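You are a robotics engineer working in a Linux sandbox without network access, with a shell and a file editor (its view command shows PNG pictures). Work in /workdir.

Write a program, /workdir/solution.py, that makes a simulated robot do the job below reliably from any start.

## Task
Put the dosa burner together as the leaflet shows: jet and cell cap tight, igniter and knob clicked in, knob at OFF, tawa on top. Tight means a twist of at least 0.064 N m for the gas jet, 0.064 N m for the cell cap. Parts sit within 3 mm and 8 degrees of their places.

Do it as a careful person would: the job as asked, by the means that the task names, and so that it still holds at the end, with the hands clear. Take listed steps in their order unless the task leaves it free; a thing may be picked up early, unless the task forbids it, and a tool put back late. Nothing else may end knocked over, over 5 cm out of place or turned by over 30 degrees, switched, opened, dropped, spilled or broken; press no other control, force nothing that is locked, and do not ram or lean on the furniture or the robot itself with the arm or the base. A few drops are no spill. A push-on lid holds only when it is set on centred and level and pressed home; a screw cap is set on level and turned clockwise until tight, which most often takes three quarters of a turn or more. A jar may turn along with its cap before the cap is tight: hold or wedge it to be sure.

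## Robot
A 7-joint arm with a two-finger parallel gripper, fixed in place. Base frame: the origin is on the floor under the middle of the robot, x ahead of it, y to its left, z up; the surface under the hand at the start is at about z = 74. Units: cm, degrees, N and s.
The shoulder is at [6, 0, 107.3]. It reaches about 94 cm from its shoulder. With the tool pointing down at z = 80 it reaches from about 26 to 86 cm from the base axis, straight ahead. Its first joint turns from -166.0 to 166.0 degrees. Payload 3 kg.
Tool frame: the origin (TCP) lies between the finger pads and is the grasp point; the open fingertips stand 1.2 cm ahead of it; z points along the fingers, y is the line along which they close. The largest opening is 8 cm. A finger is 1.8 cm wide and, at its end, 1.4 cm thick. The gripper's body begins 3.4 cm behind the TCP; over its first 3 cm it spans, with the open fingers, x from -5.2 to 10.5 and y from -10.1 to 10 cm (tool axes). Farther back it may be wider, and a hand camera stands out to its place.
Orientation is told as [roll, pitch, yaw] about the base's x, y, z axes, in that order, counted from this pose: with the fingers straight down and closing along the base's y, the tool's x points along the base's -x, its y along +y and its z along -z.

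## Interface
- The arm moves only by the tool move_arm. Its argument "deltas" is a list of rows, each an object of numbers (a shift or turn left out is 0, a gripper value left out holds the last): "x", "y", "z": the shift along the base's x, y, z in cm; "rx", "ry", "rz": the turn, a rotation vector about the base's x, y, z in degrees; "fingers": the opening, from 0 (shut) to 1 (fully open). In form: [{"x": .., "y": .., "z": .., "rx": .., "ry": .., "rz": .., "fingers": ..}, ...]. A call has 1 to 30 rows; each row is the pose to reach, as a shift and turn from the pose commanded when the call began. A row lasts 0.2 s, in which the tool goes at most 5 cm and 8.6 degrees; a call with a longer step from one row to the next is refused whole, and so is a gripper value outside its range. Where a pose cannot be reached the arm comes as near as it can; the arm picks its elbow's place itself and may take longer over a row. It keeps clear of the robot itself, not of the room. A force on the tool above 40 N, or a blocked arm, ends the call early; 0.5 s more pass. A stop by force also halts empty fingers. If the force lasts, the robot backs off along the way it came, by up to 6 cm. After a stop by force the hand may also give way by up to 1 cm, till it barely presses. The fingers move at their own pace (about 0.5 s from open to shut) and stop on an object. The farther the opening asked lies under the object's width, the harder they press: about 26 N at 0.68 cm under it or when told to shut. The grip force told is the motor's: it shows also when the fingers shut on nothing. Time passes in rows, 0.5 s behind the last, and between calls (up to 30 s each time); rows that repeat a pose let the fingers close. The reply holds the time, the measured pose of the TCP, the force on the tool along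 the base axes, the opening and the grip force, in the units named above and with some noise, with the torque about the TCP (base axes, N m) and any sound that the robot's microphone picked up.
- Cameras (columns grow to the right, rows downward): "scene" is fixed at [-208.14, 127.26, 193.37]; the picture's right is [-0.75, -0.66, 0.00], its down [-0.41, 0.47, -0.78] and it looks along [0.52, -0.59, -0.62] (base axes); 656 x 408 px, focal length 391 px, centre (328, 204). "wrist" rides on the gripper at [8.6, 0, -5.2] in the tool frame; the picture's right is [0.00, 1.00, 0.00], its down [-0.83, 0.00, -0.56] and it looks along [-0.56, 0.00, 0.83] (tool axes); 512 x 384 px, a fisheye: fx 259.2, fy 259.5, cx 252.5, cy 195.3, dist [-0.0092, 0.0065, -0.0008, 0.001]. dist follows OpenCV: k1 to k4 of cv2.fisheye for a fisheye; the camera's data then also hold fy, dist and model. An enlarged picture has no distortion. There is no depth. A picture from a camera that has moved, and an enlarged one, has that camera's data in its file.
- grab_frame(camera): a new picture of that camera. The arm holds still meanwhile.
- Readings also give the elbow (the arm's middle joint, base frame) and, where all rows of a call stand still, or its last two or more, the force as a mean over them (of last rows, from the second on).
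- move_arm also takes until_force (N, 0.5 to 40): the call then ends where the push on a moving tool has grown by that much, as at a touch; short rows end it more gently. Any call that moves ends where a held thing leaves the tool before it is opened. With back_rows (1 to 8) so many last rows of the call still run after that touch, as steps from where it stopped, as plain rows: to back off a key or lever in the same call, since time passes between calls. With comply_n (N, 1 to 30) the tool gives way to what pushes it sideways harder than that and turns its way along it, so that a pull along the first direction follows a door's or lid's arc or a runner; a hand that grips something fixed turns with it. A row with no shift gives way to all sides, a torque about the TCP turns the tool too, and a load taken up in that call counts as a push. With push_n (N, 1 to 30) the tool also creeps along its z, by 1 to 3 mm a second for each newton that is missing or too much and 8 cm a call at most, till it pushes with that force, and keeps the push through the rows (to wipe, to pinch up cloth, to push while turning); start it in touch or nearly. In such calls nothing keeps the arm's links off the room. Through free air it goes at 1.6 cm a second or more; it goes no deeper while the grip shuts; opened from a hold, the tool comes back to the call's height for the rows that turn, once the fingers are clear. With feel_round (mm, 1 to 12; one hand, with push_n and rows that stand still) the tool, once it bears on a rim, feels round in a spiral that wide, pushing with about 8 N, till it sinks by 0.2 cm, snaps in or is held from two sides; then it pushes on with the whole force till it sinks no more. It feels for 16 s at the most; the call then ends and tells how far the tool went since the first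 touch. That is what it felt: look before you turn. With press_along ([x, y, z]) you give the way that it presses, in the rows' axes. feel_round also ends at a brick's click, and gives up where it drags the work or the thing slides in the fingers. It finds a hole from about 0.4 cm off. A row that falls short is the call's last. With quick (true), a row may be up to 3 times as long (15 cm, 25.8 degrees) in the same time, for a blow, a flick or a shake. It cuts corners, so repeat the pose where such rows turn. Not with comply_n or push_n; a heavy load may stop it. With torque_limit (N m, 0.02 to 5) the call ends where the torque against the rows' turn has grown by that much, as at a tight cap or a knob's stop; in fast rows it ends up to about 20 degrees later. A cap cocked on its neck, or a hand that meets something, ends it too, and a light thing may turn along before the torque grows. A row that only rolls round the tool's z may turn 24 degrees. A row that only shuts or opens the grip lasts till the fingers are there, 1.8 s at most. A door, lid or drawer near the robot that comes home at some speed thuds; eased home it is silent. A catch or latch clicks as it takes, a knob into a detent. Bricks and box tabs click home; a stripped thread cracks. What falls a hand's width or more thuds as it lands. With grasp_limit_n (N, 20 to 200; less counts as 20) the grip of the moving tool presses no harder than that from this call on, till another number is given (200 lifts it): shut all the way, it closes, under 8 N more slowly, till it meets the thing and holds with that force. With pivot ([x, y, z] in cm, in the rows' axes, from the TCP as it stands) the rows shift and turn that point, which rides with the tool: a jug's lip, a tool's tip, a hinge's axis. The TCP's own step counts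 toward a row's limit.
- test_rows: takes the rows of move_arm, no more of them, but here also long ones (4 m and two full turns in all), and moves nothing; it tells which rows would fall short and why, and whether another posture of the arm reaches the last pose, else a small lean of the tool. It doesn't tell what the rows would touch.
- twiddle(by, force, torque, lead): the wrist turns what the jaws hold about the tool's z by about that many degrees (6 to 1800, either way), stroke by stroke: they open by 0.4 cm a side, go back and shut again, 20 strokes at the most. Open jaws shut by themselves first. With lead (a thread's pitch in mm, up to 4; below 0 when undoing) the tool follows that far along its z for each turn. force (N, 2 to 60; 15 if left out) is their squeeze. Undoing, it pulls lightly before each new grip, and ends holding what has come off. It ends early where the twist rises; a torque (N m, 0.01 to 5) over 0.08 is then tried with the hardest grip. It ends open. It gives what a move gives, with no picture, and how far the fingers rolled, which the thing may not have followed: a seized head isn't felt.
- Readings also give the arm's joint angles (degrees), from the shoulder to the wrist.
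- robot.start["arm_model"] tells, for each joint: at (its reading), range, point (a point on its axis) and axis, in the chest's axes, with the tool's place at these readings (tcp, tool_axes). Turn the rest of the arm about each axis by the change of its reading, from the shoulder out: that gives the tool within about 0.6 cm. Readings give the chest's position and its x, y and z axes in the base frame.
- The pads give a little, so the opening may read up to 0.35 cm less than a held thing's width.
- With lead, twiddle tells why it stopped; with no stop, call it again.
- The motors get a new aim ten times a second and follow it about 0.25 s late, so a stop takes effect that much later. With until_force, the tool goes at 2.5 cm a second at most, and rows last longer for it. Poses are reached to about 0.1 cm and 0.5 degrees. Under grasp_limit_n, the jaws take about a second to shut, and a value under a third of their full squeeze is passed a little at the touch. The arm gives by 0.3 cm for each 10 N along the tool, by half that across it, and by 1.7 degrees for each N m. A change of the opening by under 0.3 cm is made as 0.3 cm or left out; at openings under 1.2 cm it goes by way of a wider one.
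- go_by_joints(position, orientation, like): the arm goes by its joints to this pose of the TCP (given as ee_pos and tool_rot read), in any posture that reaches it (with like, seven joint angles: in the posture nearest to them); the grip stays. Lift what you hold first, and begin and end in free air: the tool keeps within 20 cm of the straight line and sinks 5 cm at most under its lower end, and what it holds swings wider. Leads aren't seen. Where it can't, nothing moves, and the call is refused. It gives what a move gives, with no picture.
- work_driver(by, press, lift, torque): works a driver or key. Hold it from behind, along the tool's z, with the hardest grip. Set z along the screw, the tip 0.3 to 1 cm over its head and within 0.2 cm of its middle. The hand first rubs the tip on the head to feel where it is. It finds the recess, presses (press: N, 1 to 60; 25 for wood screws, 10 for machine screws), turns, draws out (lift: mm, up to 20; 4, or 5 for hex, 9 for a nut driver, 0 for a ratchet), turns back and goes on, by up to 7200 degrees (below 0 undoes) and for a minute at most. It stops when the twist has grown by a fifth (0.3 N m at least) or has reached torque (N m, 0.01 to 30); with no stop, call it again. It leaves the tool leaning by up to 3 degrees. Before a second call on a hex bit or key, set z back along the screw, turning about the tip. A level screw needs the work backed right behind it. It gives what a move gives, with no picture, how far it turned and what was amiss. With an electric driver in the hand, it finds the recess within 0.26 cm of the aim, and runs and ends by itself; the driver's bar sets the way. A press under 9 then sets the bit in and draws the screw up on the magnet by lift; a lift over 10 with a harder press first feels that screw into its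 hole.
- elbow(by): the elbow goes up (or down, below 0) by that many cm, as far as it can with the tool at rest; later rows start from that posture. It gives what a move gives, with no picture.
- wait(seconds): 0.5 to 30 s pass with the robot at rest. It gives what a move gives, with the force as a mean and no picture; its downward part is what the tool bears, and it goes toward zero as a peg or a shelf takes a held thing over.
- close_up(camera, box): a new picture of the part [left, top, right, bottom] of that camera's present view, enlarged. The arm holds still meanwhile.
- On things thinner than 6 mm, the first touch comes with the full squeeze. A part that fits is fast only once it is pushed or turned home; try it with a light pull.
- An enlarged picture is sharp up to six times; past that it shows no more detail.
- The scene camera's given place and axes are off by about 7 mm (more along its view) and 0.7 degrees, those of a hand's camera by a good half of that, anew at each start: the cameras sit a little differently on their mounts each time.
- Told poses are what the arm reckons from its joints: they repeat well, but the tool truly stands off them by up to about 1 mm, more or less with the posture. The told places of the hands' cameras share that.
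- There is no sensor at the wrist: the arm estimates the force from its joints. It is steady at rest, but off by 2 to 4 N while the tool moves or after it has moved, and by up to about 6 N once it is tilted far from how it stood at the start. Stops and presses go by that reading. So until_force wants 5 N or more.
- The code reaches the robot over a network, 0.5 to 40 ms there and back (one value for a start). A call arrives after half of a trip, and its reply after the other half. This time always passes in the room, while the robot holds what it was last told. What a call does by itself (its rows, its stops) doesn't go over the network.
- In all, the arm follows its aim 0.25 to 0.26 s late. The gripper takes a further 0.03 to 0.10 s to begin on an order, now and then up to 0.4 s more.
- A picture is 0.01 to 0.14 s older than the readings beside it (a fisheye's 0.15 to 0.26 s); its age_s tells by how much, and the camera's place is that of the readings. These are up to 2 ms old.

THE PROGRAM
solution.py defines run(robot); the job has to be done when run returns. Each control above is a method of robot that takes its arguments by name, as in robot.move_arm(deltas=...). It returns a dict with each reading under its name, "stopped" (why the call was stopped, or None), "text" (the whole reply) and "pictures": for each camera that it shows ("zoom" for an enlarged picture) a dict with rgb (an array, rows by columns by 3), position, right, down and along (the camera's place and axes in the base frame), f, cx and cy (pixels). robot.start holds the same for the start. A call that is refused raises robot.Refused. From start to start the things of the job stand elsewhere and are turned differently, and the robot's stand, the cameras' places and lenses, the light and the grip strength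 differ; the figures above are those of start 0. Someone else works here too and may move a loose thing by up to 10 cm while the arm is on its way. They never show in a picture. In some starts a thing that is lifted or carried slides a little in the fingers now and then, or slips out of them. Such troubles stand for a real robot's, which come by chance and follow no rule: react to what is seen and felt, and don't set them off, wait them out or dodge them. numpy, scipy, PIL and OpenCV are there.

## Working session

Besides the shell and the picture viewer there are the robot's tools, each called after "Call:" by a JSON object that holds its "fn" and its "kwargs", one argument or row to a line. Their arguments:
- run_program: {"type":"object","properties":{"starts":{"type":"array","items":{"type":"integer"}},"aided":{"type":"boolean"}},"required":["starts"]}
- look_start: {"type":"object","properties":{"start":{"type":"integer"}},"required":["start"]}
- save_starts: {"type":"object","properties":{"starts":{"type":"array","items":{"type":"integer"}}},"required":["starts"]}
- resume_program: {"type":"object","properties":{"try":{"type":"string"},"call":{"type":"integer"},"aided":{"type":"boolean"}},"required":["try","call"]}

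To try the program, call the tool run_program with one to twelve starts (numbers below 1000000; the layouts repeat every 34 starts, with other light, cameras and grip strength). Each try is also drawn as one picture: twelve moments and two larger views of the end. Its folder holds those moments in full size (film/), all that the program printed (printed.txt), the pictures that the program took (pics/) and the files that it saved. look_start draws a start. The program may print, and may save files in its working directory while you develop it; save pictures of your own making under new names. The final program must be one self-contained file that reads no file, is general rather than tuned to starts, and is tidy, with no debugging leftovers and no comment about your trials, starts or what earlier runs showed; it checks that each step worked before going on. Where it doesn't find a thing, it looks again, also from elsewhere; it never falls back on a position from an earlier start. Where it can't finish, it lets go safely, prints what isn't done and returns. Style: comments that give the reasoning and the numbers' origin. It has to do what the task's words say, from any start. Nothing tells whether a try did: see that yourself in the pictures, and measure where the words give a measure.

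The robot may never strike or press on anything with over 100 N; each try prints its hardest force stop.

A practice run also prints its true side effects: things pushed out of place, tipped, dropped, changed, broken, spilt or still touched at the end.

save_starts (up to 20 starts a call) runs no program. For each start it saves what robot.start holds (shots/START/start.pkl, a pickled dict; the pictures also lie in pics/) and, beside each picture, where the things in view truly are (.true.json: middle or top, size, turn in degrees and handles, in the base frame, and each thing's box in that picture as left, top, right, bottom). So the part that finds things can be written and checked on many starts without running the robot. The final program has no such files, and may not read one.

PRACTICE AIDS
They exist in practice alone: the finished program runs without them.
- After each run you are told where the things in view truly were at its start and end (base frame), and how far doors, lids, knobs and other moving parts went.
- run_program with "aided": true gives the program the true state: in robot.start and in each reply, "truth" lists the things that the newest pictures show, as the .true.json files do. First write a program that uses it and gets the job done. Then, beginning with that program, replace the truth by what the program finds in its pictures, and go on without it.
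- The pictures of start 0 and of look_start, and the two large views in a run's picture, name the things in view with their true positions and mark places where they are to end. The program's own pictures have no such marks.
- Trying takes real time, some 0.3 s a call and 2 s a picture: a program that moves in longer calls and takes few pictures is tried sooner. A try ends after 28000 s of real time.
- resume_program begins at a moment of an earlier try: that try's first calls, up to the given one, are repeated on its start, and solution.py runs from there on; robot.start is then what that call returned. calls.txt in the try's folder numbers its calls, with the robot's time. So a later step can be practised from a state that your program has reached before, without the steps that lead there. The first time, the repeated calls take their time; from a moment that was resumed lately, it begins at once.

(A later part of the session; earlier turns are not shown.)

```bash
cd /workdir && cat dev/src/30_vision.py dev/src/35_search.py
```

```text
# ---------------------------------------------------------------- fitting shapes to pictures

class View:
    """A wrist picture with its camera. mount is the correction of the told camera place:
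    a turn (degrees) and a shift (cm), both in the camera's own axes."""

    def __init__(self, picture, mount, tool, width, tint=(0, 0)):
        self.data, self.rgb, self.tool, self.width, self.tint = picture, picture["rgb"], tool, width, tint
        self.gradients = {}
        u, _, vt = np.linalg.svd(np.column_stack([picture[k] for k in ("right", "down", "along")]))
        self.told = Pose(picture["position"], u @ vt)
        self.fisheye = picture.get("model") == "fisheye"
        self.focal = np.array([picture["f"], picture.get("fy", picture["f"])])
        self.centre = np.array([picture["cx"], picture["cy"]])
        self.remount(mount)
        # On a log scale an edge is as strong in shade as in light; the offset tames dark grain.
        self.log = cv2.GaussianBlur(np.log(self.rgb.astype(np.float32) + 25), (0, 0), 0.7 if self.fisheye else 1.2)

    def remount(self, mount):
        self.camera = self.told @ Pose(mount[3:], from_rotvec(mount[:3]))

    def project(self, points):
        q = (np.asarray(points) - self.camera.p) @ self.camera.R
        if not self.fisheye:
            return self.centre + self.focal * q[..., :2] / np.maximum(q[..., 2:], 0.1)
        return self.centre + self.focal * fisheye_map(q, self.data["dist"])

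    def pixels_per_cm(self, point):
        return self.focal[0] / np.linalg.norm(point - self.camera.p)

    def covers(self, uv, margin=2):
        rows, cols = self.rgb.shape[:2]
        ok = np.all((uv > margin) & (uv < np.array([cols, rows]) - 1 - margin), axis=-1)
        return ok & (np.linalg.norm(uv - self.centre, axis=-1) < FISHEYE_RIM) if self.fisheye else ok

    def shows(self, points, margin=2):
        return self.covers(self.project(points), margin) & ~self.behind_hand(points)

    def behind_hand(self, points):
        """Which points the fingers or the palm hide."""
        back = self.tool.inv()
        eye = back(self.camera.p)
        ray = back(points) - eye
        hidden = np.zeros(points.shape[:-1], bool)
        for low, high in hand_boxes(self.width):
            a, b = (low - eye) / (ray + 1e-9), (high - eye) / (ray + 1e-9)
            enter, leave = np.minimum(a, b).max(-1), np.maximum(a, b).min(-1)
            hidden |= (enter < leave) & (enter < 1) & (leave > 0)
        return hidden

    def sample(self, image, uv):
        uv = uv.astype(np.float32)
        flat = uv.reshape(-1, uv.shape[-2], 2)
        out = cv2.remap(image, flat[..., 0], flat[..., 1], cv2.INTER_LINEAR, borderMode=cv2.BORDER_REPLICATE)
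        return out.reshape(uv.shape[:-1] + image.shape[2:])

    def colours(self, points):
        r, g, b = np.moveaxis(self.sample(self.log, self.project(points)), -1, 0)
        return np.stack([r - g - self.tint[0], b - g - self.tint[1], (r + g + b) / 3 - MID_GREY], axis=-1)

    def slopes(self, blur):
        """Both gradients after a blur (px), scaled so that a step reads about its height."""
        blur = max(1, round(blur))
        if blur not in self.gradients:
            soft = cv2.GaussianBlur(self.log, (0, 0), blur) * (2.5 * blur / 8)
            self.gradients[blur] = cv2.Sobel(soft, -1, 1, 0), cv2.Sobel(soft, -1, 0, 1)
        return self.gradients[blur]


FISHEYE_RIM = 270       # px from the centre; the lens darkens beyond
MID_GREY = 4.9          # the log level at which the exposure keeps a picture's median


def fisheye_map(q, k):
    r = np.linalg.norm(q[..., :2], axis=-1, keepdims=True) + 1e-9
    t = np.arctan2(r, q[..., 2:])
    return q[..., :2] / r * t * (1 + k[0] * t ** 2 + k[1] * t ** 4 + k[2] * t ** 6 + k[3] * t ** 8)


def hand_boxes(width):
    """Fingertips, their slanted shanks and the palm as boxes in the tool frame."""
    w, boxes = width / 2, [((-2.2, -10.3, -10.0), (2.2, 10.3, -3.3))]
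    for inner, outer, back, front, half in ((0, 1.5, -0.9, 1.2, 1.0), (0.7, 2.1, -1.7, -0.6, 1.1), (1.3, 2.9, -3.4, -1.5, 1.2)):
        boxes.append(((-half, w + inner, back), (half, w + outer, front)))
        boxes.append(((-half, -w - outer, back), (half, -w - inner, front)))
    return [(np.array(low), np.array(high)) for low, high in boxes]


SIGHT_STEPS = np.concatenate([np.arange(0.06, 2, 0.08), np.arange(2, 16, 0.25)])


def covered(eye, points, things):
    """Which points one of the things, (shape, pose) each, hides from the eye."""
    sight = points[:, None] + unit(eye - points)[:, None] * SIGHT_STEPS[:, None]
    hidden = np.zeros(len(points), bool)
    for shape, pose in things:
        hidden |= inside(shape, pose.inv()(sight)).any(1)
    return hidden


def seen_edges(view, shape, pose, others=(), spacing=0.0):
    """Points and tangents (in the shape's frame) of the edges that this view can show."""
    eye = pose.inv()(view.camera.p)
    gap = max(spacing, (2.5 if view.fisheye else 7) / view.pixels_per_cm(pose.p))
    points, tangents = map(np.concatenate, zip(*[e for solid in shape for e in solid.edges(eye, gap)]))
    keep = view.shows(pose(points)) & (np.abs(np.sum(unit(eye - points) * tangents, axis=1)) < 0.93)    # not end on
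    points, tangents = points[keep], tangents[keep]
    hidden = covered(view.camera.p, pose(points), [(shape, pose), *others])
    return points[~hidden], tangents[~hidden]


def normals_in(view, pose, points, tangents):
    uv = view.project(pose(points))
    along = unit(view.project(pose(points + 0.01 * tangents)) - uv)
    return uv, np.c_[-along[:, 1], along[:, 0]]


EDGE_STEP = 0.06        # a step in log brightness that counts as half an edge


def edge_profiles(view, uv, normal, reach):
    """Edge strength (0 to 1) at every half pixel up to reach to either side of each point."""
    offsets = np.arange(-2 * int(reach) - 4, 2 * int(reach) + 5) / 2
    along = np.c_[normal[:, 1], -normal[:, 0]] * (1 if view.fisheye else 2)
    line = uv[:, None] + normal[:, None] * offsets[:, None]
    colours = sum(view.sample(view.log, line + k * along[:, None]) for k in (-1, 0, 1)) / 3
    step = np.linalg.norm(colours[:, 4:] - colours[:, :-4], axis=-1)
    return offsets[2:-2], step


def nearest_edges(view, uv, normal, reach):
    """Offset along the normal of the best edge near each point, and that edge's strength."""
    offsets, step = edge_profiles(view, uv, normal, reach)
    left, mid, right = step[:, :-2], step[:, 1:-1], step[:, 2:]
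    strength = mid / (mid + EDGE_STEP) * ((mid >= left) & (mid > right))
    best = np.argmax(strength * np.exp(-0.5 * (offsets[1:-1] / reach) ** 2), axis=1)
    pick = np.arange(len(uv)), best
    fine = 0.25 * (left[pick] - right[pick]) / np.minimum(left[pick] - 2 * mid[pick] + right[pick], -1e-9)
    return offsets[1:-1][best] + np.clip(fine, -0.5, 0.5), strength[pick]


def nudged(pose, step, pivot):
    """The pose shifted by step[:3] and turned by step[3:] about its own point pivot."""
    R = from_rotvec(step[3:]) @ pose.R
    return Pose(pose(pivot) + step[:3] - R @ pivot, R)


NARROWING = np.array([1, 0.7, 0.5, 0.3, 0.2, 0.15])      # each round of a fit looks less far


def adjust(sights, spread, reaches):
    """Least-squares fit of len(spread) unknowns (prior: 0 +- spread) to the pictures' edges.
    sights(x) lists (view, shape, pose, others). reaches: how far (cm) each round looks."""
    spread = np.asarray(spread, float)
    x = np.zeros(len(spread))
    for reach in reaches:
        matches = []
        for view, shape, pose, others in sights(x * spread):
            points, tangents = seen_edges(view, shape, pose, others)
            if len(points) < 3:
                matches.append(None)
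                continue
            uv, normal = normals_in(view, pose, points, tangents)
            px = max(1.5, reach * view.pixels_per_cm(pose(points.mean(0))))
            offset, strength = nearest_edges(view, uv, normal, px)
            matches.append((points, uv + normal * offset[:, None], normal, strength ** 2, px / 2))
        if not any(matches):
            break

        def misfit(y):
            return np.concatenate([np.sum((view.project(pose(m[0])) - m[1]) * m[2], axis=1) / m[4]
                                   for (view, _, pose, _), m in zip(sights(y * spread), matches) if m])

        strength = np.concatenate([m[3] for m in matches if m])
        r = misfit(x)
        J = np.column_stack([(misfit(x + 1e-3 * e) - r) / 1e-3 for e in np.eye(len(x))])
        dx = np.zeros(len(x))
        for _ in range(4):      # reweighting lets stray matches lose their pull
            w = strength / (1 + (r + J @ dx) ** 2) ** 2
            dx = -np.linalg.solve(J.T @ (J * w[:, None]) + np.eye(len(x)), J.T @ (r * w) + x)
        x = x + dx
    return x * spread


def support(view, shape, pose, others=()):
    """Mean strength of the picture's edges right on the shape's edges, and their number."""
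    points, tangents = seen_edges(view, shape, pose, others)
    if len(points) < 8:
        return 0.0, len(points)
    uv, normal = normals_in(view, pose, points, tangents)
    slack = max(1.0, 0.04 * view.pixels_per_cm(pose(points.mean(0))))
    offset, strength = nearest_edges(view, uv, normal, 2 * slack)
    return float(np.mean(strength * np.exp(-0.5 * (offset / slack) ** 2))), len(points)



# ---------------------------------------------------------------- finding things

# Merits: a part at its true pose reaches 0.3 to 0.8, another thing 0.25 at best, a bare surface 0.1.
SURE, FOUND, STILL_THERE = 0.42, 0.27, 0.14
# Weights: a part in plain view reaches 3.5 to 10, chance seldom 2.4 and at most 3.
PROMISING, BEYOND_CHANCE = 2.4, 3.0


def likeness(colours, colour):
    """1 for the colour itself, falling off gently, so that a highlight or a shadow still counts."""
    off = (colours - colour[:3]) / np.array([colour[3], colour[3], colour[4]])
    return 1 / (1 + 0.5 * np.sum(off ** 2, axis=-1)) ** 2


def plan_view(view, z, cell):
    """A grid in the level plane at height z and the colours seen there; nan where it is out of sight."""
    eye, look = view.camera.p, view.camera.R[:, 2]
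    height = eye[2] - z
    middle = eye + 0.5 * height * look
    steps = np.arange(-1.4 * height, 1.4 * height, cell)
    x, y = np.meshgrid(middle[0] + steps, middle[1] + steps)
    grid = np.dstack([x, y, 0 * x + z])
    return grid, np.where(view.shows(grid)[..., None], view.colours(grid), np.nan)


def mean_over(image, figure):
    """The mean of a likeness over a figure laid round each cell. What is out of sight counts for little."""
    image = np.nan_to_num(image, nan=0.15).astype(np.float32)
    return cv2.filter2D(image, -1, (figure / figure.sum()).astype(np.float32), borderType=cv2.BORDER_REPLICATE)


def peaks(score, apart, count):
    """Grid indices of the highest scores, each apart cells from all higher ones."""
    score, found = score.copy(), []
    rows, cols = np.indices(score.shape)
    while len(found) < count and score.max() > 0.02:
        found.append(np.unravel_index(np.argmax(score), score.shape))
        score[np.hypot(rows - found[-1][0], cols - found[-1][1]) < apart] = 0
    return found


def patches(view, name, floor, grounds, allowed, count):
    """Contrast and spot, on the plane at height floor, of the patches that have the part's
    colour and one of the grounds' colours round them."""
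    inner, outer, height = PATCH[name]
    cell = max(0.15, min(outer / 8, 0.25))
    grid, colours = plan_view(view, floor + height, cell)
    gap = 1.2 if name in LONG else 0.4      # a long part sticks out of its patch
    k = np.arange(-int((outer + gap + 1) / cell), int((outer + gap + 1) / cell) + 1) * cell
    r = np.hypot(*np.meshgrid(k, k))
    off = np.maximum(r - outer, inner - r)
    halo = (off > gap) & (off < gap + 1)
    image = likeness(colours, PAINT[name][0][0])
    ground = np.max([likeness(colours, colour) for colour in grounds], axis=0)
    score = (mean_over(image, off <= 0) - mean_over(image, halo)) * mean_over(ground, halo) * allowed(grid)
    return [(score[i], grid[i] - UP * height) for i in peaks(score, max(2.5, outer) / cell, count)]


def rectangles(view, z, colour, half, yaws, count):
    """Poses of the likeliest level rectangles of this colour and half size."""
    cell = 0.5
    grid, colours = plan_view(view, z, cell)
    image = likeness(colours, colour)
    reach = int((np.hypot(*half) + 4) / cell)
    x, y = np.meshgrid(*[np.arange(-reach, reach + 1) * cell] * 2)
    scores = []
    for c, s in zip(np.cos(np.radians(yaws)), np.sin(np.radians(yaws))):
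        off = np.maximum(np.abs(c * x + s * y) - half[0], np.abs(c * y - s * x) - half[1])
        scores.append(mean_over(image, (off < 0) & (off > -6)) - mean_over(image, (off > 0) & (off < 3)))
    best = yaws[np.argmax(scores, axis=0)]
    return [level(grid[i], best[i]) for i in peaks(np.max(scores, axis=0), 12 / cell, count)]


def best_shift(view, shape, pose, radius, cell, others=()):
    """Slides a shape about in the level plane. Returns its best edge score and that pose."""
    points, tangents = seen_edges(view, shape, pose, others, spacing=3 * cell)
    if len(points) < 6:
        return 0.0, pose
    normal = normals_in(view, pose, points, tangents)[1]
    k = np.arange(-round(radius / cell), round(radius / cell) + 1) * cell
    shifts = np.array([(x, y, 0) for x in k for y in k])
    uv = view.project(pose(points) + shifts[:, None])
    dx, dy = view.slopes(0.6 * cell * view.pixels_per_cm(pose.p))
    step = np.linalg.norm(view.sample(dx, uv) * normal[:, :1] + view.sample(dy, uv) * normal[:, 1:], axis=-1)
    score = np.sum(step / (step + 2 * EDGE_STEP), axis=1) / (len(points) + 3)     # a few points prove little
    return float(score.max()), pose.moved(shifts[np.argmax(score)])


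def colour_fit(view, name, pose, others=()):
    """How like the part's colours the picture is where this pose puts them. Marks on its top
    count only while that is up."""
    fits = []
    for colour, points in PAINT[name][:None if pose.tilt < 50 else 1]:
        own = [([solid], pose) for solid in SHAPES[name][1:] if not solid.holds(points).any()]
        points = pose(points)
        points = points[view.shows(points) & ~covered(view.camera.p, points, [*own, *others])]
        fits.append(likeness(view.colours(points), colour).mean() if len(points) else 0.3)
    return float(np.sqrt(np.prod(fits) ** (1 / len(fits))))


class Fit(NamedTuple):
    merit: float        # 0 to 1: how well edges and colours agree with the part at this pose
    weight: float       # for choosing between poses: one that explains more edges weighs more
    pose: Pose


def judged(views, name, pose, others=()):
    """The few edges that tell how a part is turned count as much as all its rims. Chance gives
    an edge 0.1, and its scatter falls with the root of the edges' number."""
    shape, fits = SHAPES[name], []
    for view in views:
        edges, count = support(view, shape[:1], pose, [(shape[1:], pose), *others] if shape[1:] else others)
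        if shape[1:]:
            marks, seen = support(view, shape[1:], pose, [(shape[:1], pose), *others])
            edges, count = np.sqrt(edges * (marks if seen >= 8 else 0.7 * edges)), count + seen
        fits.append(np.array([edges, max(edges - 0.1, 0) * np.sqrt(count)]) * colour_fit(view, name, pose, others))
    return Fit(*map(float, np.mean(fits, axis=0)), pose)


def best_of(fits):
    return max(fits, key=lambda fit: fit.weight)


def likeliest_of(fits):
    """A part stands upright unless something has happened to it, and else it mostly lies flat."""
    return max(fits, key=lambda fit: fit.weight * (1.12 if fit.pose.tilt < 5 else
                                                   1.0 if abs(wrap(fit.pose.tilt, 90)) < 5 else 0.93))


NEARLY = (0.2, 0.2, 0.3, 2, 2, 3)       # the spread of a pose that has been fitted before


def refined(views, name, pose, spread, reach, others=()):
    """The part's pose fitted to the pictures. spread: what is expected along x, y, z (cm) and
    about them (degrees); reach: how far from the first pose its edges are looked for."""
    pivot = middle_of(name)
    step = adjust(lambda x: [(view, SHAPES[name], nudged(pose, x, pivot), others) for view in views],
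                  np.maximum(spread, 1e-4), reach * NARROWING)
    return nudged(pose, step, pivot)


def plain_ways(name):
    """How a part is laid out: upright, and a long one also on its side. Each family of turns comes
    with how many of it deserve a closer look, since a part's two ends may look much alike."""
    return flat_ways(name)[:2 if name in LONG else 1]


def flat_ways(name):
    """How a part can come to rest on a level surface."""
    ways = [([Pose()], 1), ([tipped(90, yaw) for yaw in range(0, 360, 15)], 3), ([tipped(180, 0)], 1)]
    return ways[:1 if name in WIDE else 2 if name in LONG else 3]


def leaning_ways(name):
    """How it can lean on something, in steps that move its rim by less than a centimetre."""
    step = np.clip(50 / radius_of(name), 7, 18)
    turns = [tipped(tilt, yaw) for tilt in np.arange(step / 2, 180, step)
             for yaw in np.linspace(0, 360, max(3, round(360 * np.sin(np.radians(tilt)) / step)), endpoint=False)]
    ways = [([pose for pose in turns if pose.tilt < 45], 8), ([pose for pose in turns if pose.tilt >= 45], 8)]
    return ways[:1 if name in WIDE else 2]


def unlike_best(view, name, tried, axis, apart, count):
    """Of (edge score, pose) the count best poses in which that axis points degrees apart."""
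    kept = []
    for _, pose in sorted(tried, key=lambda t: -t[0] * colour_fit(view, name, t[1])):
        if len(kept) < count and all(angle_between(pose.R[:, axis], other.R[:, axis]) > apart for other in kept):
            kept.append(pose)
    return kept


def identify(views, name, spot, radius, ways, others=()):
    """The best fit of a part that rests near a spot in one of the ways. One picture cannot tell
    higher from nearer, so only a second one frees the height and the tilt."""
    view, shape, fits = views[0], SHAPES[name], []
    cell = max(0.08, 1.4 / view.pixels_per_cm(spot), radius / 15)
    spread = (0.3, 0.3, 0.3, 4, 4, 5) if views[1:] else (0.3, 0.3, 0.1, 0, 0, 5)

    def spun(pose, yaws, count):
        turned = [best_shift(view, shape[1:], pose @ level((0, 0, 0), yaw), cell, cell, [(shape[:1], pose)])
                  for yaw in yaws]
        return unlike_best(view, name, turned, 0, 100, count)

    for turns, count in ways:
        tried = [best_shift(view, shape[:1], stood(name, pose, spot), radius, cell, others) for pose in turns]
        poses = unlike_best(view, name, tried, 2, 10 if count > 3 else 50, count)
        if name in PERIOD:      # first all round, then finely, as the wood's grain lies close beside every edge
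            period, step = PERIOD[name]
            poses = [spun(coarse, np.linspace(-step, step, 9), 1)[0]
                     for pose in poses for coarse in spun(pose, np.arange(0, period, step), 2)]
        fits += [judged(views, name, refined(views, name, pose, spread, 4 * cell if views[1:] else 2.5 * cell, others),
                        others) for pose in poses]
    return likeliest_of(fits)


def flipped(pose, height):
    """Turned over about the point of its axis at this height."""
    return pose @ Pose(2 * height * UP, turn("x", 180))


def climbed(views, name, fit, others):
    """A big rim can be matched along one side only, at a wrong height and tilt, or upside down. It is fitted
    afresh from nearer and farther, tipped each way and turned over, for as long as that gains."""
    size, sight = min(1.0, radius_of(name) / 6), unit(fit.pose.p - views[0].camera.p)
    steps = [np.r_[nearer * size * sight, 0, 0, 0] for nearer in (-3, -1.5, 1.5, 3)] + \
            [np.r_[0, 0, 0, tip] for tip in dots(7 / size, 0, 6)]
    starts = [nudged(pose, step, middle_of(name)) for step in steps
              for pose in (fit.pose, flipped(fit.pose, waist_of(name)))[:1 if name in WIDE else 2]]
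    pose = best_of(judged(views, name, refined(views, name, start, (1, 1, 1, 5, 5, 5), 1.2 * size, others), others)
                   for start in starts).pose
    best = identify(views, name, ground_under(name, pose), 0.5, [([Pose(R=pose.R)], 1)], others)
    return climbed(views, name, best, others) if best.weight > 1.05 * fit.weight else fit


def right_way_up(views, name, fit, others):
    """A screwed part has much the same outline on its head. But then its bore shows, darker than
    the rim by 0.6 in log brightness, where the closed end gives 0.15 at most."""
    bore = SHAPES[name][0].outline[2, 0]
    upright, on_head = sorted((fit.pose, flipped(fit.pose, middle_of(name)[2])), key=lambda pose: pose.tilt)
    inner, rim = (np.median([view.colours(on_head(dots(r, 0, 16)))[:, 2] for view in views])
                  for r in (0.7 * bore, bore + 0.2))
    pose = on_head if rim - inner > 0.35 else upright
    return fit if pose is fit.pose else fit._replace(pose=refined(views, name, pose, NEARLY, 0.3, others))


def in_hand(view, name, held):
    """The pose of a held part in the tool frame, or None. The pads fix it across the fingers,
    but it may have slid down between them or swung about the line that joins them."""
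    def fitted(guess, spread, reach):
        step = adjust(lambda x: [(view, SHAPES[name], view.tool @ nudged(guess, x, guess.inv().p), ())],
                      spread, reach * NARROWING)
        return judged([view], name, view.tool @ nudged(guess, step, guess.inv().p))

    firm = fitted(held, (0.05, 0.03, 0.2, 0.3, 1.5, 1.0), 0.2)
    down = view.tool.R.T @ -UP
    slid = best_of(fitted(Pose(down * slide, turn("y", swing)) @ held, (0.1, 0.03, 0.2, 0.3, 4, 2), 0.3)
                   for slide, swing in [(s, 0) for s in (0.3, 0.6, 0.9, 1.3)] + [(0.2, s) for s in (-20, -10, 10, 20)])
    best = slid if slid.merit > 1.2 * firm.merit and slid.weight > 1.1 * firm.weight else firm
    return view.tool.inv() @ best.pose if best.merit > STILL_THERE else None


def body_guesses(view, landmarks):
    """(score, pose) of the places where the picture shows a steel sheet of the body's size."""
    half = (SHEET_BACK - SHEET_FRONT) / 2
    found = [best_shift(view, landmarks + SHEET, pose @ level((0, 0, 0), flip + twist) @ Pose((0, half - SHEET_BACK, 0)),
                        2.5, 0.25)
             for pose in rectangles(view, SHEET_Z, STEEL, (SHEET_X, half), np.arange(0, 180, 4), 3)
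             for flip in (0, 180) for twist in (-4, 0, 4)]
    poses = [fitted_level([view], landmarks + SHEET, pose, 0.6) for _, pose in sorted(found, key=lambda f: -f[0])[:4]]
    return sorted(((support(view, landmarks, pose)[0] * plainness(view, pose), pose) for pose in poses),
                  key=lambda f: -f[0])


def body_in(view, guess):
    """The body as one close-up shows it, up to 3.5 cm and 6 degrees from the guess."""
    tried = [best_shift(view, BODY, guess @ level((0, 0, 0), twist), 3.5, 0.2) for twist in (-4, -2, 0, 2, 4)]
    return fitted_level([view], BODY, max(tried, key=lambda t: t[0])[1], 0.6)


def bare_steel(view, body):
    points = body([(x, y, 0) for x in (-9, -7, -5, 5, 7, 9) for y in range(-7, 9)])
    return points[view.shows(points)]


def plainness(view, body):
    """The share of the sheet that is smooth, which a printed leaflet or a tiled floor is not."""
    points = bare_steel(view, body)
    if len(points) < 20:
        return 0.0
    dx, dy = (view.sample(slope, view.project(points)) for slope in view.slopes(1))
    return float(np.mean(np.sqrt(np.sum(dx ** 2 + dy ** 2, axis=-1)) < EDGE_STEP))


def tint_of(view, body):
    """The colour cast of light and camera, read off the steel."""
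    return view.tint + np.median(view.colours(bare_steel(view, body)), axis=0)[:2]


def fitted_level(views, shape, pose, reach, others=()):
    """For what stands level on the table: only its place and its turn are fitted."""
    def at(x):
        return level(pose.p + (x[0], x[1], 0), pose.yaw + x[2])

    return at(adjust(lambda x: [(view, shape, at(x), others) for view in views], (reach, reach, 3 * reach),
                     reach * NARROWING))
```

```bash
cd /workdir && cat dev/src/50_arm.py dev/src/55_room.py
```

```text
# ---------------------------------------------------------------- the arm

SHOULDER = np.array([6.0, 0.0, 107.3])
TIP = 1.2                   # the fingertips stand this far ahead of the TCP
FULL_WIDTH = 8.0
# Sideways all things slide away, downwards none does. The arm gives 1 cm for 33 N and stops 0.25 s
# after it has met 40 N, so at this speed (cm/s) even a blind hit stays at 90 N.
SINKING = 6.0
# The wrist camera in the tool frame, as the robot's description gives it.
CAMERA = Pose((8.6, 0, -5.2), np.column_stack([(0, 1, 0), (-0.827, 0, -0.562), (-0.562, 0, 0.827)]))


class Trouble(Exception):
    """A step did not go as it should."""


class Missing(Trouble):
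    """The whole table has been searched in vain."""


def azimuth(p):
    return bearing(p - SHOULDER)


def tool_pose(p, yaw, pitch=0.0):
    """Fingers down, the camera behind them as seen along yaw; pitch > 0 points them ahead."""
    return Pose(p, turn("z", yaw) @ turn("y", -pitch) @ TOOL_DOWN)


def aimed_at(spot, yaw, pitch, distance):
    """The tool pose at which the camera has a spot a little above the picture's middle, clear of the fingers."""
    return tool_pose(spot, yaw, pitch) @ Pose(-CAMERA(distance * unit((0, -0.12, 1))))


def stereo(tool, aside):
    return [tool @ Pose((0, y, 0)) for y in (-aside, aside)]


def lean_and_yaw(pose):
    """Splits a tool pose into its lean off the vertical (rotation vector) and its yaw. The yaw
    is counted so that it never crosses the last joint's stop, 225 degrees left of the arm."""
    z = pose.R[:, 2]
    lean = unit(np.cross(-UP, z)) * angle_between(-UP, z)
    yaw = bearing(-(from_rotvec(lean).T @ pose.R)[:, 0])
    middle = azimuth(pose.p) + 45
    return lean, middle + wrap(yaw - middle)


def lean_of(pose):
    return 180 - pose.tilt


def twist_of(pose):
    return lean_and_yaw(pose)[1] - azimuth(pose.p)


def stretch(pose):
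    """Distance from shoulder to wrist. By the arm model the wrist lies 20.7 behind the TCP and
    8.8 beside the tool's axis, and the elbow is straight at 71.9."""
    d = pose((0, 0, -20.7)) - SHOULDER
    along = d @ pose.R[:, 2]
    return float(np.hypot(along, np.sqrt(d @ d - along ** 2) - 8.8))


def reachable(pose):
    """The last joint allows a twist of -119 to 209 degrees; pointing down, the tool reaches in to 26."""
    return stretch(pose) < 71.7 and -100 < twist_of(pose) < 200 and np.hypot(*pose.p[:2]) > 27


def path(start, goal, speed, ease=True):
    """Poses for the rows along a straight line; speed in cm/s."""
    (lean0, yaw0), (lean1, yaw1) = lean_and_yaw(start), lean_and_yaw(goal)
    degrees = abs(yaw1 - yaw0) + np.linalg.norm(lean1 - lean0)
    seconds = max(np.linalg.norm(goal.p - start.p) / speed, (start.p[2] - goal.p[2]) / SINKING)
    rows = max(seconds / 0.2, degrees / min(7.5, 0.6 * speed), 1)
    n = int(np.ceil(rows * (1.25 if ease else 1)))
    pace = np.minimum(1, np.minimum(np.arange(n) + 0.5, n - 0.5 - np.arange(n)) / (0.2 * n)) if ease else np.ones(n)
    return [Pose(start.p + s * (goal.p - start.p),
                 from_rotvec(lean0 + s * (lean1 - lean0)) @ turn("z", yaw0 + s * (yaw1 - yaw0)) @ TOOL_DOWN)
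            for s in np.cumsum(pace) / pace.sum()]


class Arm:
    """Turns goals in the base frame into calls, and keeps the latest readings."""

    def __init__(self, robot):
        self.robot, self.model = robot, robot.start["arm_model"]
        self.mount, self.tint = np.zeros(6), np.zeros(2)
        self.clicks = 0             # how many snaps the microphone has picked up
        self.read(robot.start)
        self.aim = self.tool        # the pose last commanded, from which rows count
        self.lens = self.picture().data

    def ask(self, control, **arguments):
        try:
            return getattr(self.robot, control)(**arguments)
        except self.robot.Refused as refusal:
            raise Trouble(f"{control} was refused: {refusal}") from None

    def read(self, reply):
        R = Rotation.from_euler("xyz", reply["tool_rot"], degrees=True).as_matrix() @ TOOL_DOWN
        self.tool, self.width, self.joints = Pose(reply["ee_pos"], R), reply["width"], reply["joint angles"]
        self.burden = -reply["contact_force"][2]
        self.clicks += any(sound in str(reply.get("heard", "")) for sound in ("snap", "click"))
        return reply

    def call(self, control, **arguments):
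        """A control that leaves the arm at a pose of its own choosing."""
        reply = self.read(self.ask(control, **arguments))
        self.aim = self.tool
        return reply

    def rows(self, poses):
        return [dict(zip(("x", "y", "z", "rx", "ry", "rz"),
                         map(float, np.r_[p.p - self.aim.p, to_rotvec(p.R @ self.aim.R.T)]))) for p in poses]

    def manages(self, goal):
        """Whether the joints allow a strong lean or the last centimetre of reach, which only the robot can tell."""
        if lean_of(goal) < 20 and stretch(goal) < 70.9:
            return True
        poses = path(self.aim, goal.raised(8), 22, ease=False)[::-3][::-1] + [goal]
        return "every row is in reach" in self.ask("test_rows", deltas=self.rows(poses))["text"]

    def follow(self, poses, width=None, **options):
        """One row for each pose. Returns why the arm stopped early, or None."""
        for first in range(0, len(poses), 20):      # 20 rows stay under half a turn
            batch = poses[first:first + 20]
            rows = self.rows(batch)
            if width is not None:
                for row in rows:
                    row["fingers"] = float(np.clip(width / FULL_WIDTH, 0, 1))
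            reply = self.read(self.ask("move_arm", deltas=rows, **options))
            why = reply["stopped"] or ("the pose is out of reach" if "out of reach" in reply["text"] else None)
            self.aim = self.tool if why or "push_n" in options else batch[-1]
            if why:
                return why
        return None

    def move(self, *goals, speed=22.0, width=None):
        """Through free air, by way of all goals."""
        poses = []
        for goal in goals:
            poses += path(poses[-1] if poses else self.aim, goal, speed)
        why = self.follow(poses, width)
        if why:
            raise Trouble(f"the arm stopped on its way: {why}")

    def head_for(self, goal):
        """As near to a goal in free air as the joints allow."""
        why = self.follow(path(self.aim, goal, 22))
        if why and "out of reach" not in why:
            raise Trouble(f"the arm stopped on its way: {why}")

    def rise_to(self, z):
        """Straight up, and as much towards the shoulder as a stretched arm needs for that."""
        if self.aim.p[2] < z:
            goal = self.aim.raised(z - self.aim.p[2])
            self.head_for(goal.moved(unit((SHOULDER - goal.p) * (1, 1, 0)) * 1.2 * max(0, stretch(goal) - 70.5)))

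    def wait(self, seconds=0.5):
        self.read(self.ask("wait", seconds=seconds))

    def rest(self):
        """A halt in free air. There the arm stands where it is told, so the count starts afresh."""
        self.wait()
        self.aim = self.tool

    def settle(self):
        """Lets the arm come to rest and takes out what is left of its lag."""
        goal = self.aim
        self.wait()
        if np.linalg.norm(self.tool.p - goal.p) > 0.02 or np.linalg.norm(to_rotvec(self.tool.R @ goal.R.T)) > 0.25:
            self.aim = self.tool
            self.follow([goal] * 3)

    def lower(self, distance, force, speed=0.8, up=UP):
        """Straight down till the push has grown by force. True if it did."""
        why = self.follow(path(self.aim, self.aim.moved(-distance * up), speed, ease=False), until_force=force)
        if why and ("left the tool" in why or "out of reach" in why):
            raise Trouble(why)
        return bool(why)

    def grip(self, width):
        self.follow([self.aim] * 3, width)

    def take_posture(self, joints):
        """Goes by the joints to these angles; the arm model tells where the tool is then."""
        model, tool = self.model, Pose(UP * SHOULDER[2])
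        for angle, at, point, axis in zip(joints, model["at"], model["point"], model["axis"]):
            tool = tool @ Pose(point, turn(axis, angle - at)) @ Pose(np.negative(point))
        tool = tool @ Pose(model["tcp"], np.transpose(model["tool_axes"]))
        angles = Rotation.from_matrix(tool.R @ TOOL_DOWN).as_euler("xyz", degrees=True)
        with suppress(Trouble):     # if that is refused, the present posture has to serve
            self.call("go_by_joints", position=tool.p.tolist(), orientation=angles.tolist(), like=joints.tolist())

    def untangle(self):
        """Long turns and leans swing the elbow out and roll the wrist over, where the joints meet their
        stops sooner. The arm goes back into one upright plane, with the tool 42 cm out and above the
        shoulder. On the way the elbow is 35 degrees straighter, which keeps the hand high as it swings."""
        if abs(self.joints[2]) > 50 or abs(self.joints[4]) > 60:
            self.rise_to(100)
            start, plain = np.array(self.joints), np.array([azimuth(self.aim.p), -24, 0, 136, 0, 68, 0])
            for share in (1 / 3, 2 / 3):
                self.take_posture(start + share * (plain - start) - (0, 0, 0, 35, 0, 0, 0))
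            self.take_posture(plain)

    def picture(self):
        picture = self.ask("grab_frame", camera="wrist")["pictures"]["wrist"]
        return View(picture, self.mount, self.tool, self.width, self.tint)

    def close_up(self, points, margin):
        """An enlarged picture that holds these points and margin cm round them."""
        lens = self.lens
        camera = self.tool @ CAMERA @ Pose(self.mount[3:], from_rotvec(self.mount[:3]))
        q = camera.inv()(np.reshape(points, (-1, 3)))
        uv = np.array([lens["cx"], lens["cy"]]) + lens["f"] * fisheye_map(q, lens["dist"])
        pad = (margin * lens["f"] / np.linalg.norm(q, axis=1))[:, None]
        size = np.array(lens["rgb"].shape[1::-1])
        low, high = (uv - pad).min(0), (uv + pad).max(0)
        half = np.clip((high - low).max() / 2, 40, 180)     # 80 px give the sixfold that is still sharp
        middle = np.clip((low + high) / 2, half, size - half)
        box = [int(v) for v in np.r_[middle - half, middle + half]]
        picture = self.ask("close_up", camera="wrist", box=box)["pictures"]["zoom"]
        return View(picture, self.mount, self.tool, self.width, self.tint)


# ---------------------------------------------------------------- keeping the hand clear

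SHEET_CORE = np.array([(-SHEET_X, SHEET_FRONT), (SHEET_X, SHEET_BACK)]) + [[CORNER], [-CORNER]]


def off_sheet(points):
    """From the sheet without its rounded margin to each point; both in the body's frame."""
    return points[..., :2] - np.clip(points[..., :2], *SHEET_CORE)


def sheet_rim():
    outside = dots(21, 0, 240) + (0, SHEET_CORE[:, 1].mean(), 0)
    square = np.clip(outside, (-SHEET_X, SHEET_FRONT, 0), (SHEET_X, SHEET_BACK, 0))
    off = off_sheet(square)
    return square + np.c_[CORNER * unit(off) - off, np.zeros(len(off))]


SHEET_RIM = sheet_rim()
# The leaflet, and the table's two ends, where a wall may stand; the boards end 20 cm short of them.
BOUNDS = np.array([(x, LEAFLET_Y, z) for x in range(-10, 50, 2) for z in range(-6, 12, 2)] +
                  [(x, y, z) for x in (-64, 64) for y in range(-40, 25, 2) for z in range(-6, 40, 4)])


def hand_outline(width):
    """The hand as seen from ahead: rectangles (x from, to, y from, to) and how far each reaches
    along z. A finger thickens from 1.4 at its tip to 2.7; then come the palm in two steps, the block
    behind it and the camera. The spans are the robot's description, the depths are measured by touch."""
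    w = width / 2
    fingers = [(-0.9, 0.9, *sorted((s * w, s * (w + thick))), front)
               for thick, front in ((1.5, TIP), (1.75, 0.9), (2.0, 0.3), (2.3, -0.4), (2.7, -1.2)) for s in (-1, 1)]
    return np.array(fingers + [(-2.0, 2.0, -10.2, 10.2, -3.4), (-3.2, 3.2, -10.2, 10.2, -4.8),
                               (-5.2, 0, -2.3, 2.3, -4.45), (0, 10.5, -2.5, 2.5, -4.8)])


def hand_corners(width):
    return np.array([(x, y, front) for *sides, front in hand_outline(width) for x in sides[:2] for y in sides[2:]])


def clearance(tool, width, points):
    """Least distance of the points from the hand, and from its way in along the tool's z; 3 at most."""
    q = tool.inv()(points)
    q = q[(q[:, 2] < TIP + 3) & (np.abs(q[:, 0] - 2.6) < 11) & (np.abs(q[:, 1]) < 13.5)]
    if not len(q):
        return 3.0
    box = hand_outline(width)[:, None]
    gaps = np.stack([np.maximum(box[..., 0] - q[:, 0], q[:, 0] - box[..., 1]),
                     np.maximum(box[..., 2] - q[:, 1], q[:, 1] - box[..., 3]), q[:, 2] - box[..., 4]])
    return float(min(3.0, np.min(np.linalg.norm(np.maximum(gaps, 0), axis=0) + np.minimum(gaps.max(0), 0))))


def way_out(tool):
    """The steepest way up along the pads' faces, on which they slide past what is between them."""
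    return unit(UP - tool.R[2, 1] * tool.R[:, 1])


def room_for(tool, width, points):
    """Clearance of a hand on its way down to a pose."""
    heights = (0,) if lean_of(tool) < 3 else (0, 0.8, 2, 4)
    return min(clearance(tool.moved(h * way_out(tool)), width, points) for h in heights)


# Ways of doing a thing are compared by costs; 1 is about as bad as a finger that comes within 3.5 mm of something.
def posture_cost(tool):
    """An upright hand on a bent arm is the most accurate, and the camera was calibrated at little twist."""
    if not reachable(tool):
        return np.inf
    return lean_of(tool) / 45 + abs(twist_of(tool)) / 500 + 1.5 * max(0, stretch(tool) - 70.8)


def room_cost(room):
    """Things are known to 0.2 cm, so less room than that may be a touch, and -0.2 surely is."""
    return max(0, 1 - room) + 12 * max(0, 0.35 - room) + 0.05 * (3 - room) if room > -0.2 else np.inf


def near(points, spot, distance):
    return points[np.linalg.norm(points[:, :2] - spot[:2], axis=1) < distance]


def within(points, pose, low, high, margin=0.0):
    """Which points lie over or under the rectangle from low to high in the pose's frame."""
    q = pose.inv()(points)[..., :2]
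    return np.all((q > np.subtract(low, margin)) & (q < np.add(high, margin)), axis=-1)


# ---------------------------------------------------------------- ways to take hold

MOST_LEAN = 47      # beyond this the palm meets the surface on which the fingertips stand
UPRIGHT = 35        # a part that is tilted less can be taken as if it stood


class Grasp(NamedTuple):
    held: Pose          # the part in the tool frame, once the fingers are shut
    width: float        # the opening then
    kind: tuple         # grasps of one kind can go to the same goals
    seats: bool         # whether the part can go straight into its seat
    cost: float = 0.0
    askew: Pose = Pose()    # how the tool stands off that until the fingers have shut and set the part square
    spare: float = 1.4      # how much wider the fingers are on the way in

    def tool(self, pose):
        return pose @ self.held.inv() @ self.askew

    @property
    def opening(self):
        return min(FULL_WIDTH, self.width + self.spare)


def pinch(name, slant, tips):
    """The tool in a round part's frame, its z turned by slant from the part's -z towards its x. From
    the head or the foot the pads' corners stop short of the far end, and from the side short of the
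    far flank, so that they miss the surface on which the part stands or lies."""
    s, c = np.sin(np.radians(slant)), np.cos(np.radians(slant))
    past = 0.9 * s      # how far the pads' front edge passes the axis; they are 1.8 wide
    if 45 <= slant <= 135:
        past = min(past, radius_of(name) - 0.1 - 0.9 * abs(c))
    if slant <= 45:
        z = (SIDE_TIPS.get(name, tips) if slant == 45 else tips) + 0.9 * s
    elif slant < 135:
        z = waist_of(name) - past * c / s
    else:
        z = 2 * middle_of(name)[2] - 0.12 - 0.9 * s
    return tool_pose((past, 0, z), 0, slant) @ Pose((0, 0, -TIP))


def round_grasps(name, pose, tips, width, spins=None):
    """Across a diameter. A part that lies is taken with a level line between the fingers."""
    standing = abs(wrap(pose.tilt, 180)) < UPRIGHT
    if spins is None:
        spins = bearing(pose.R.T @ -UP) + np.arange(0, 360, 7.5 if standing else 360)
    for slant in range(0, 181, 15):
        # A screw is turned about the tool's own axis; the others go in slantwise too. A stubby part
        # that has fallen over is stood up first, as it sits too askew in the pads.
        seats = slant <= (0 if name in PITCH_MM else 45) and (pose.tilt < UPRIGHT or name in LONG + WIDE)
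        for flip in (0, 180) if slant % 180 or not standing else (0,):
            tool = pinch(name, slant, tips) @ level((0, 0, 0), flip)
            for spin in spins:
                kind = (width, slant, flip, spin if name in PERIOD and seats else 0)
                yield Grasp((level((0, 0, 0), spin) @ tool).inv(), width, kind, seats)


def end_grasps(name, across):
    """By the two ends of a part that lies, given the upright grasp across it. So the hand can lean across it."""
    length = 2 * middle_of(name)[2]
    square = Pose(R=turn("z", 90) @ across.held.R) @ Pose(-middle_of(name))
    for lean in (0, -5, 5, -9, 9, -15, 15, -30, 30):
        # As in pinch(), the pads' lowest corner stays 0.1 above the surface. The axis is near that corner.
        s, c = np.sin(np.radians(lean)), np.cos(np.radians(lean))
        past = (radius_of(name) - 0.1 - 0.9 * abs(s) + 0.85 * s * s) / c
        held = Pose((0.85 * s, 0, TIP - past), turn("y", lean)) @ square
        yield Grasp(held, length - 0.1, (length, lean, across.kind[2]), False, 1.3)


def eased(name, pose, grasp, skews, leans, cost_of_roll):
    """For a slim part that lies close to something or far away: the grasp off the pads' middle, turned
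    about the vertical, leaning a little more or less, or with the hand rolled so that one finger
    is the lower. Each degree of lean or roll gains 0.3 of reach."""
    up = grasp.tool(pose).R.T @ UP
    along, centre = unit(np.cross((0, 1, 0), up)), grasp.held(UP * waist_of(name))
    for skew, lean, roll in product(skews, leans, (0, -3, 3, -5, 5, -8, 8)):
        askew = Pose(centre, turn(up, skew) @ turn(along, roll)) @ Pose(-centre)
        held = Pose(centre, turn("y", lean)) @ Pose(-centre) @ grasp.held
        for shift in (0, -0.4, 0.4):
            yield grasp._replace(held=held.moved(shift * along), askew=askew, spare=grasp.spare + abs(skew) / 30,
                                 cost=grasp.cost + abs(shift) + abs(skew) / 25 + abs(lean) / 10 + cost_of_roll * abs(roll))


def grasps(name, pose):
    """All ways to take a part as it stands, with the fingers wide and narrow on their way in."""
    tips, width = HOLDS[name]
    if name == "tawa":
        # The round handle would let 8 N of pan swing down. Held by the flat strap, with the hand
        # leaning 8 degrees, the handle bears on the camera's housing and the pan hangs level.
        ways = [Grasp((level((12.8, 0, 0), 180) @ pinch(name, 8, tips)).inv(), width, (width, 8), True)]
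    elif name == "stand":
        # One of its four arms near the inner end, so that the stand hangs nearly level.
        ways = [way._replace(held=way.held @ Pose((-4.7, 0, 0)) @ level((0, 0, 0), arm)) for arm in (45, 135, 225, 315)
                for way in round_grasps(name, pose, tips, width, (0, 180)) if way.kind[1] <= 15]
    elif name == "knob":
        ways = [way._replace(kind=way.kind[:3], seats=False, cost=0.5) for way in round_grasps(name, pose, *KNOB_BASE)]
        ways += [way for way in round_grasps(name, pose, tips, width, (90, 270)) if way.seats]      # by its bar
    else:
        ways = list(round_grasps(name, pose, tips, width))
    ways = [way for way in ways if lean_of(way.tool(pose)) < MOST_LEAN]
    if radius_of(name) < 1.5 and abs(pose.tilt - 90) < 20:
        ends = [end for way in ways if way.kind[1] == 90 for end in end_grasps(name, way)]
        ways = [way for way in ways if abs(way.kind[1] - 90) > 30] + \
               [other for way in ways if abs(way.kind[1] - 90) <= 30
                for other in eased(name, pose, way, (0, -12, 12, -24, 24), (0, -5, 5), 0)] + \
               [other for way in ends for other in eased(name, pose, way, (0,), (0,), 0.6)]    # a high pad misses its end
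    return ways + [way._replace(spare=way.spare - 0.6, cost=way.cost + 0.45) for way in ways]


def rough_grasps(name, pose):
    """For a part at which no proper grasp gets: across its outline from any side, as deep as there is room."""
    points = skin(name, pose)
    middle, half = (points.max(0) + points.min(0)) / 2, np.ptp(points[:, 2]) / 2
    for yaw, pitch, depth in product(range(0, 360, 15), (0, -15, 15, -30, 30), (0.8, 0.5, 0.2)):
        tool = tool_pose(middle, yaw, pitch) @ Pose((0, 0, depth * half - TIP))
        x, y, z = tool.inv()(points).T
        between = y[(np.abs(x) < 1) & (z < TIP)]
        held = (tool.inv() @ pose).moved((0, -(between.min() + between.max()) / 2, 0))
        width = float(np.ptp(between))
        yield Grasp(held, width, (pitch,), False, 3 * (1 - depth) + width / 3)
```

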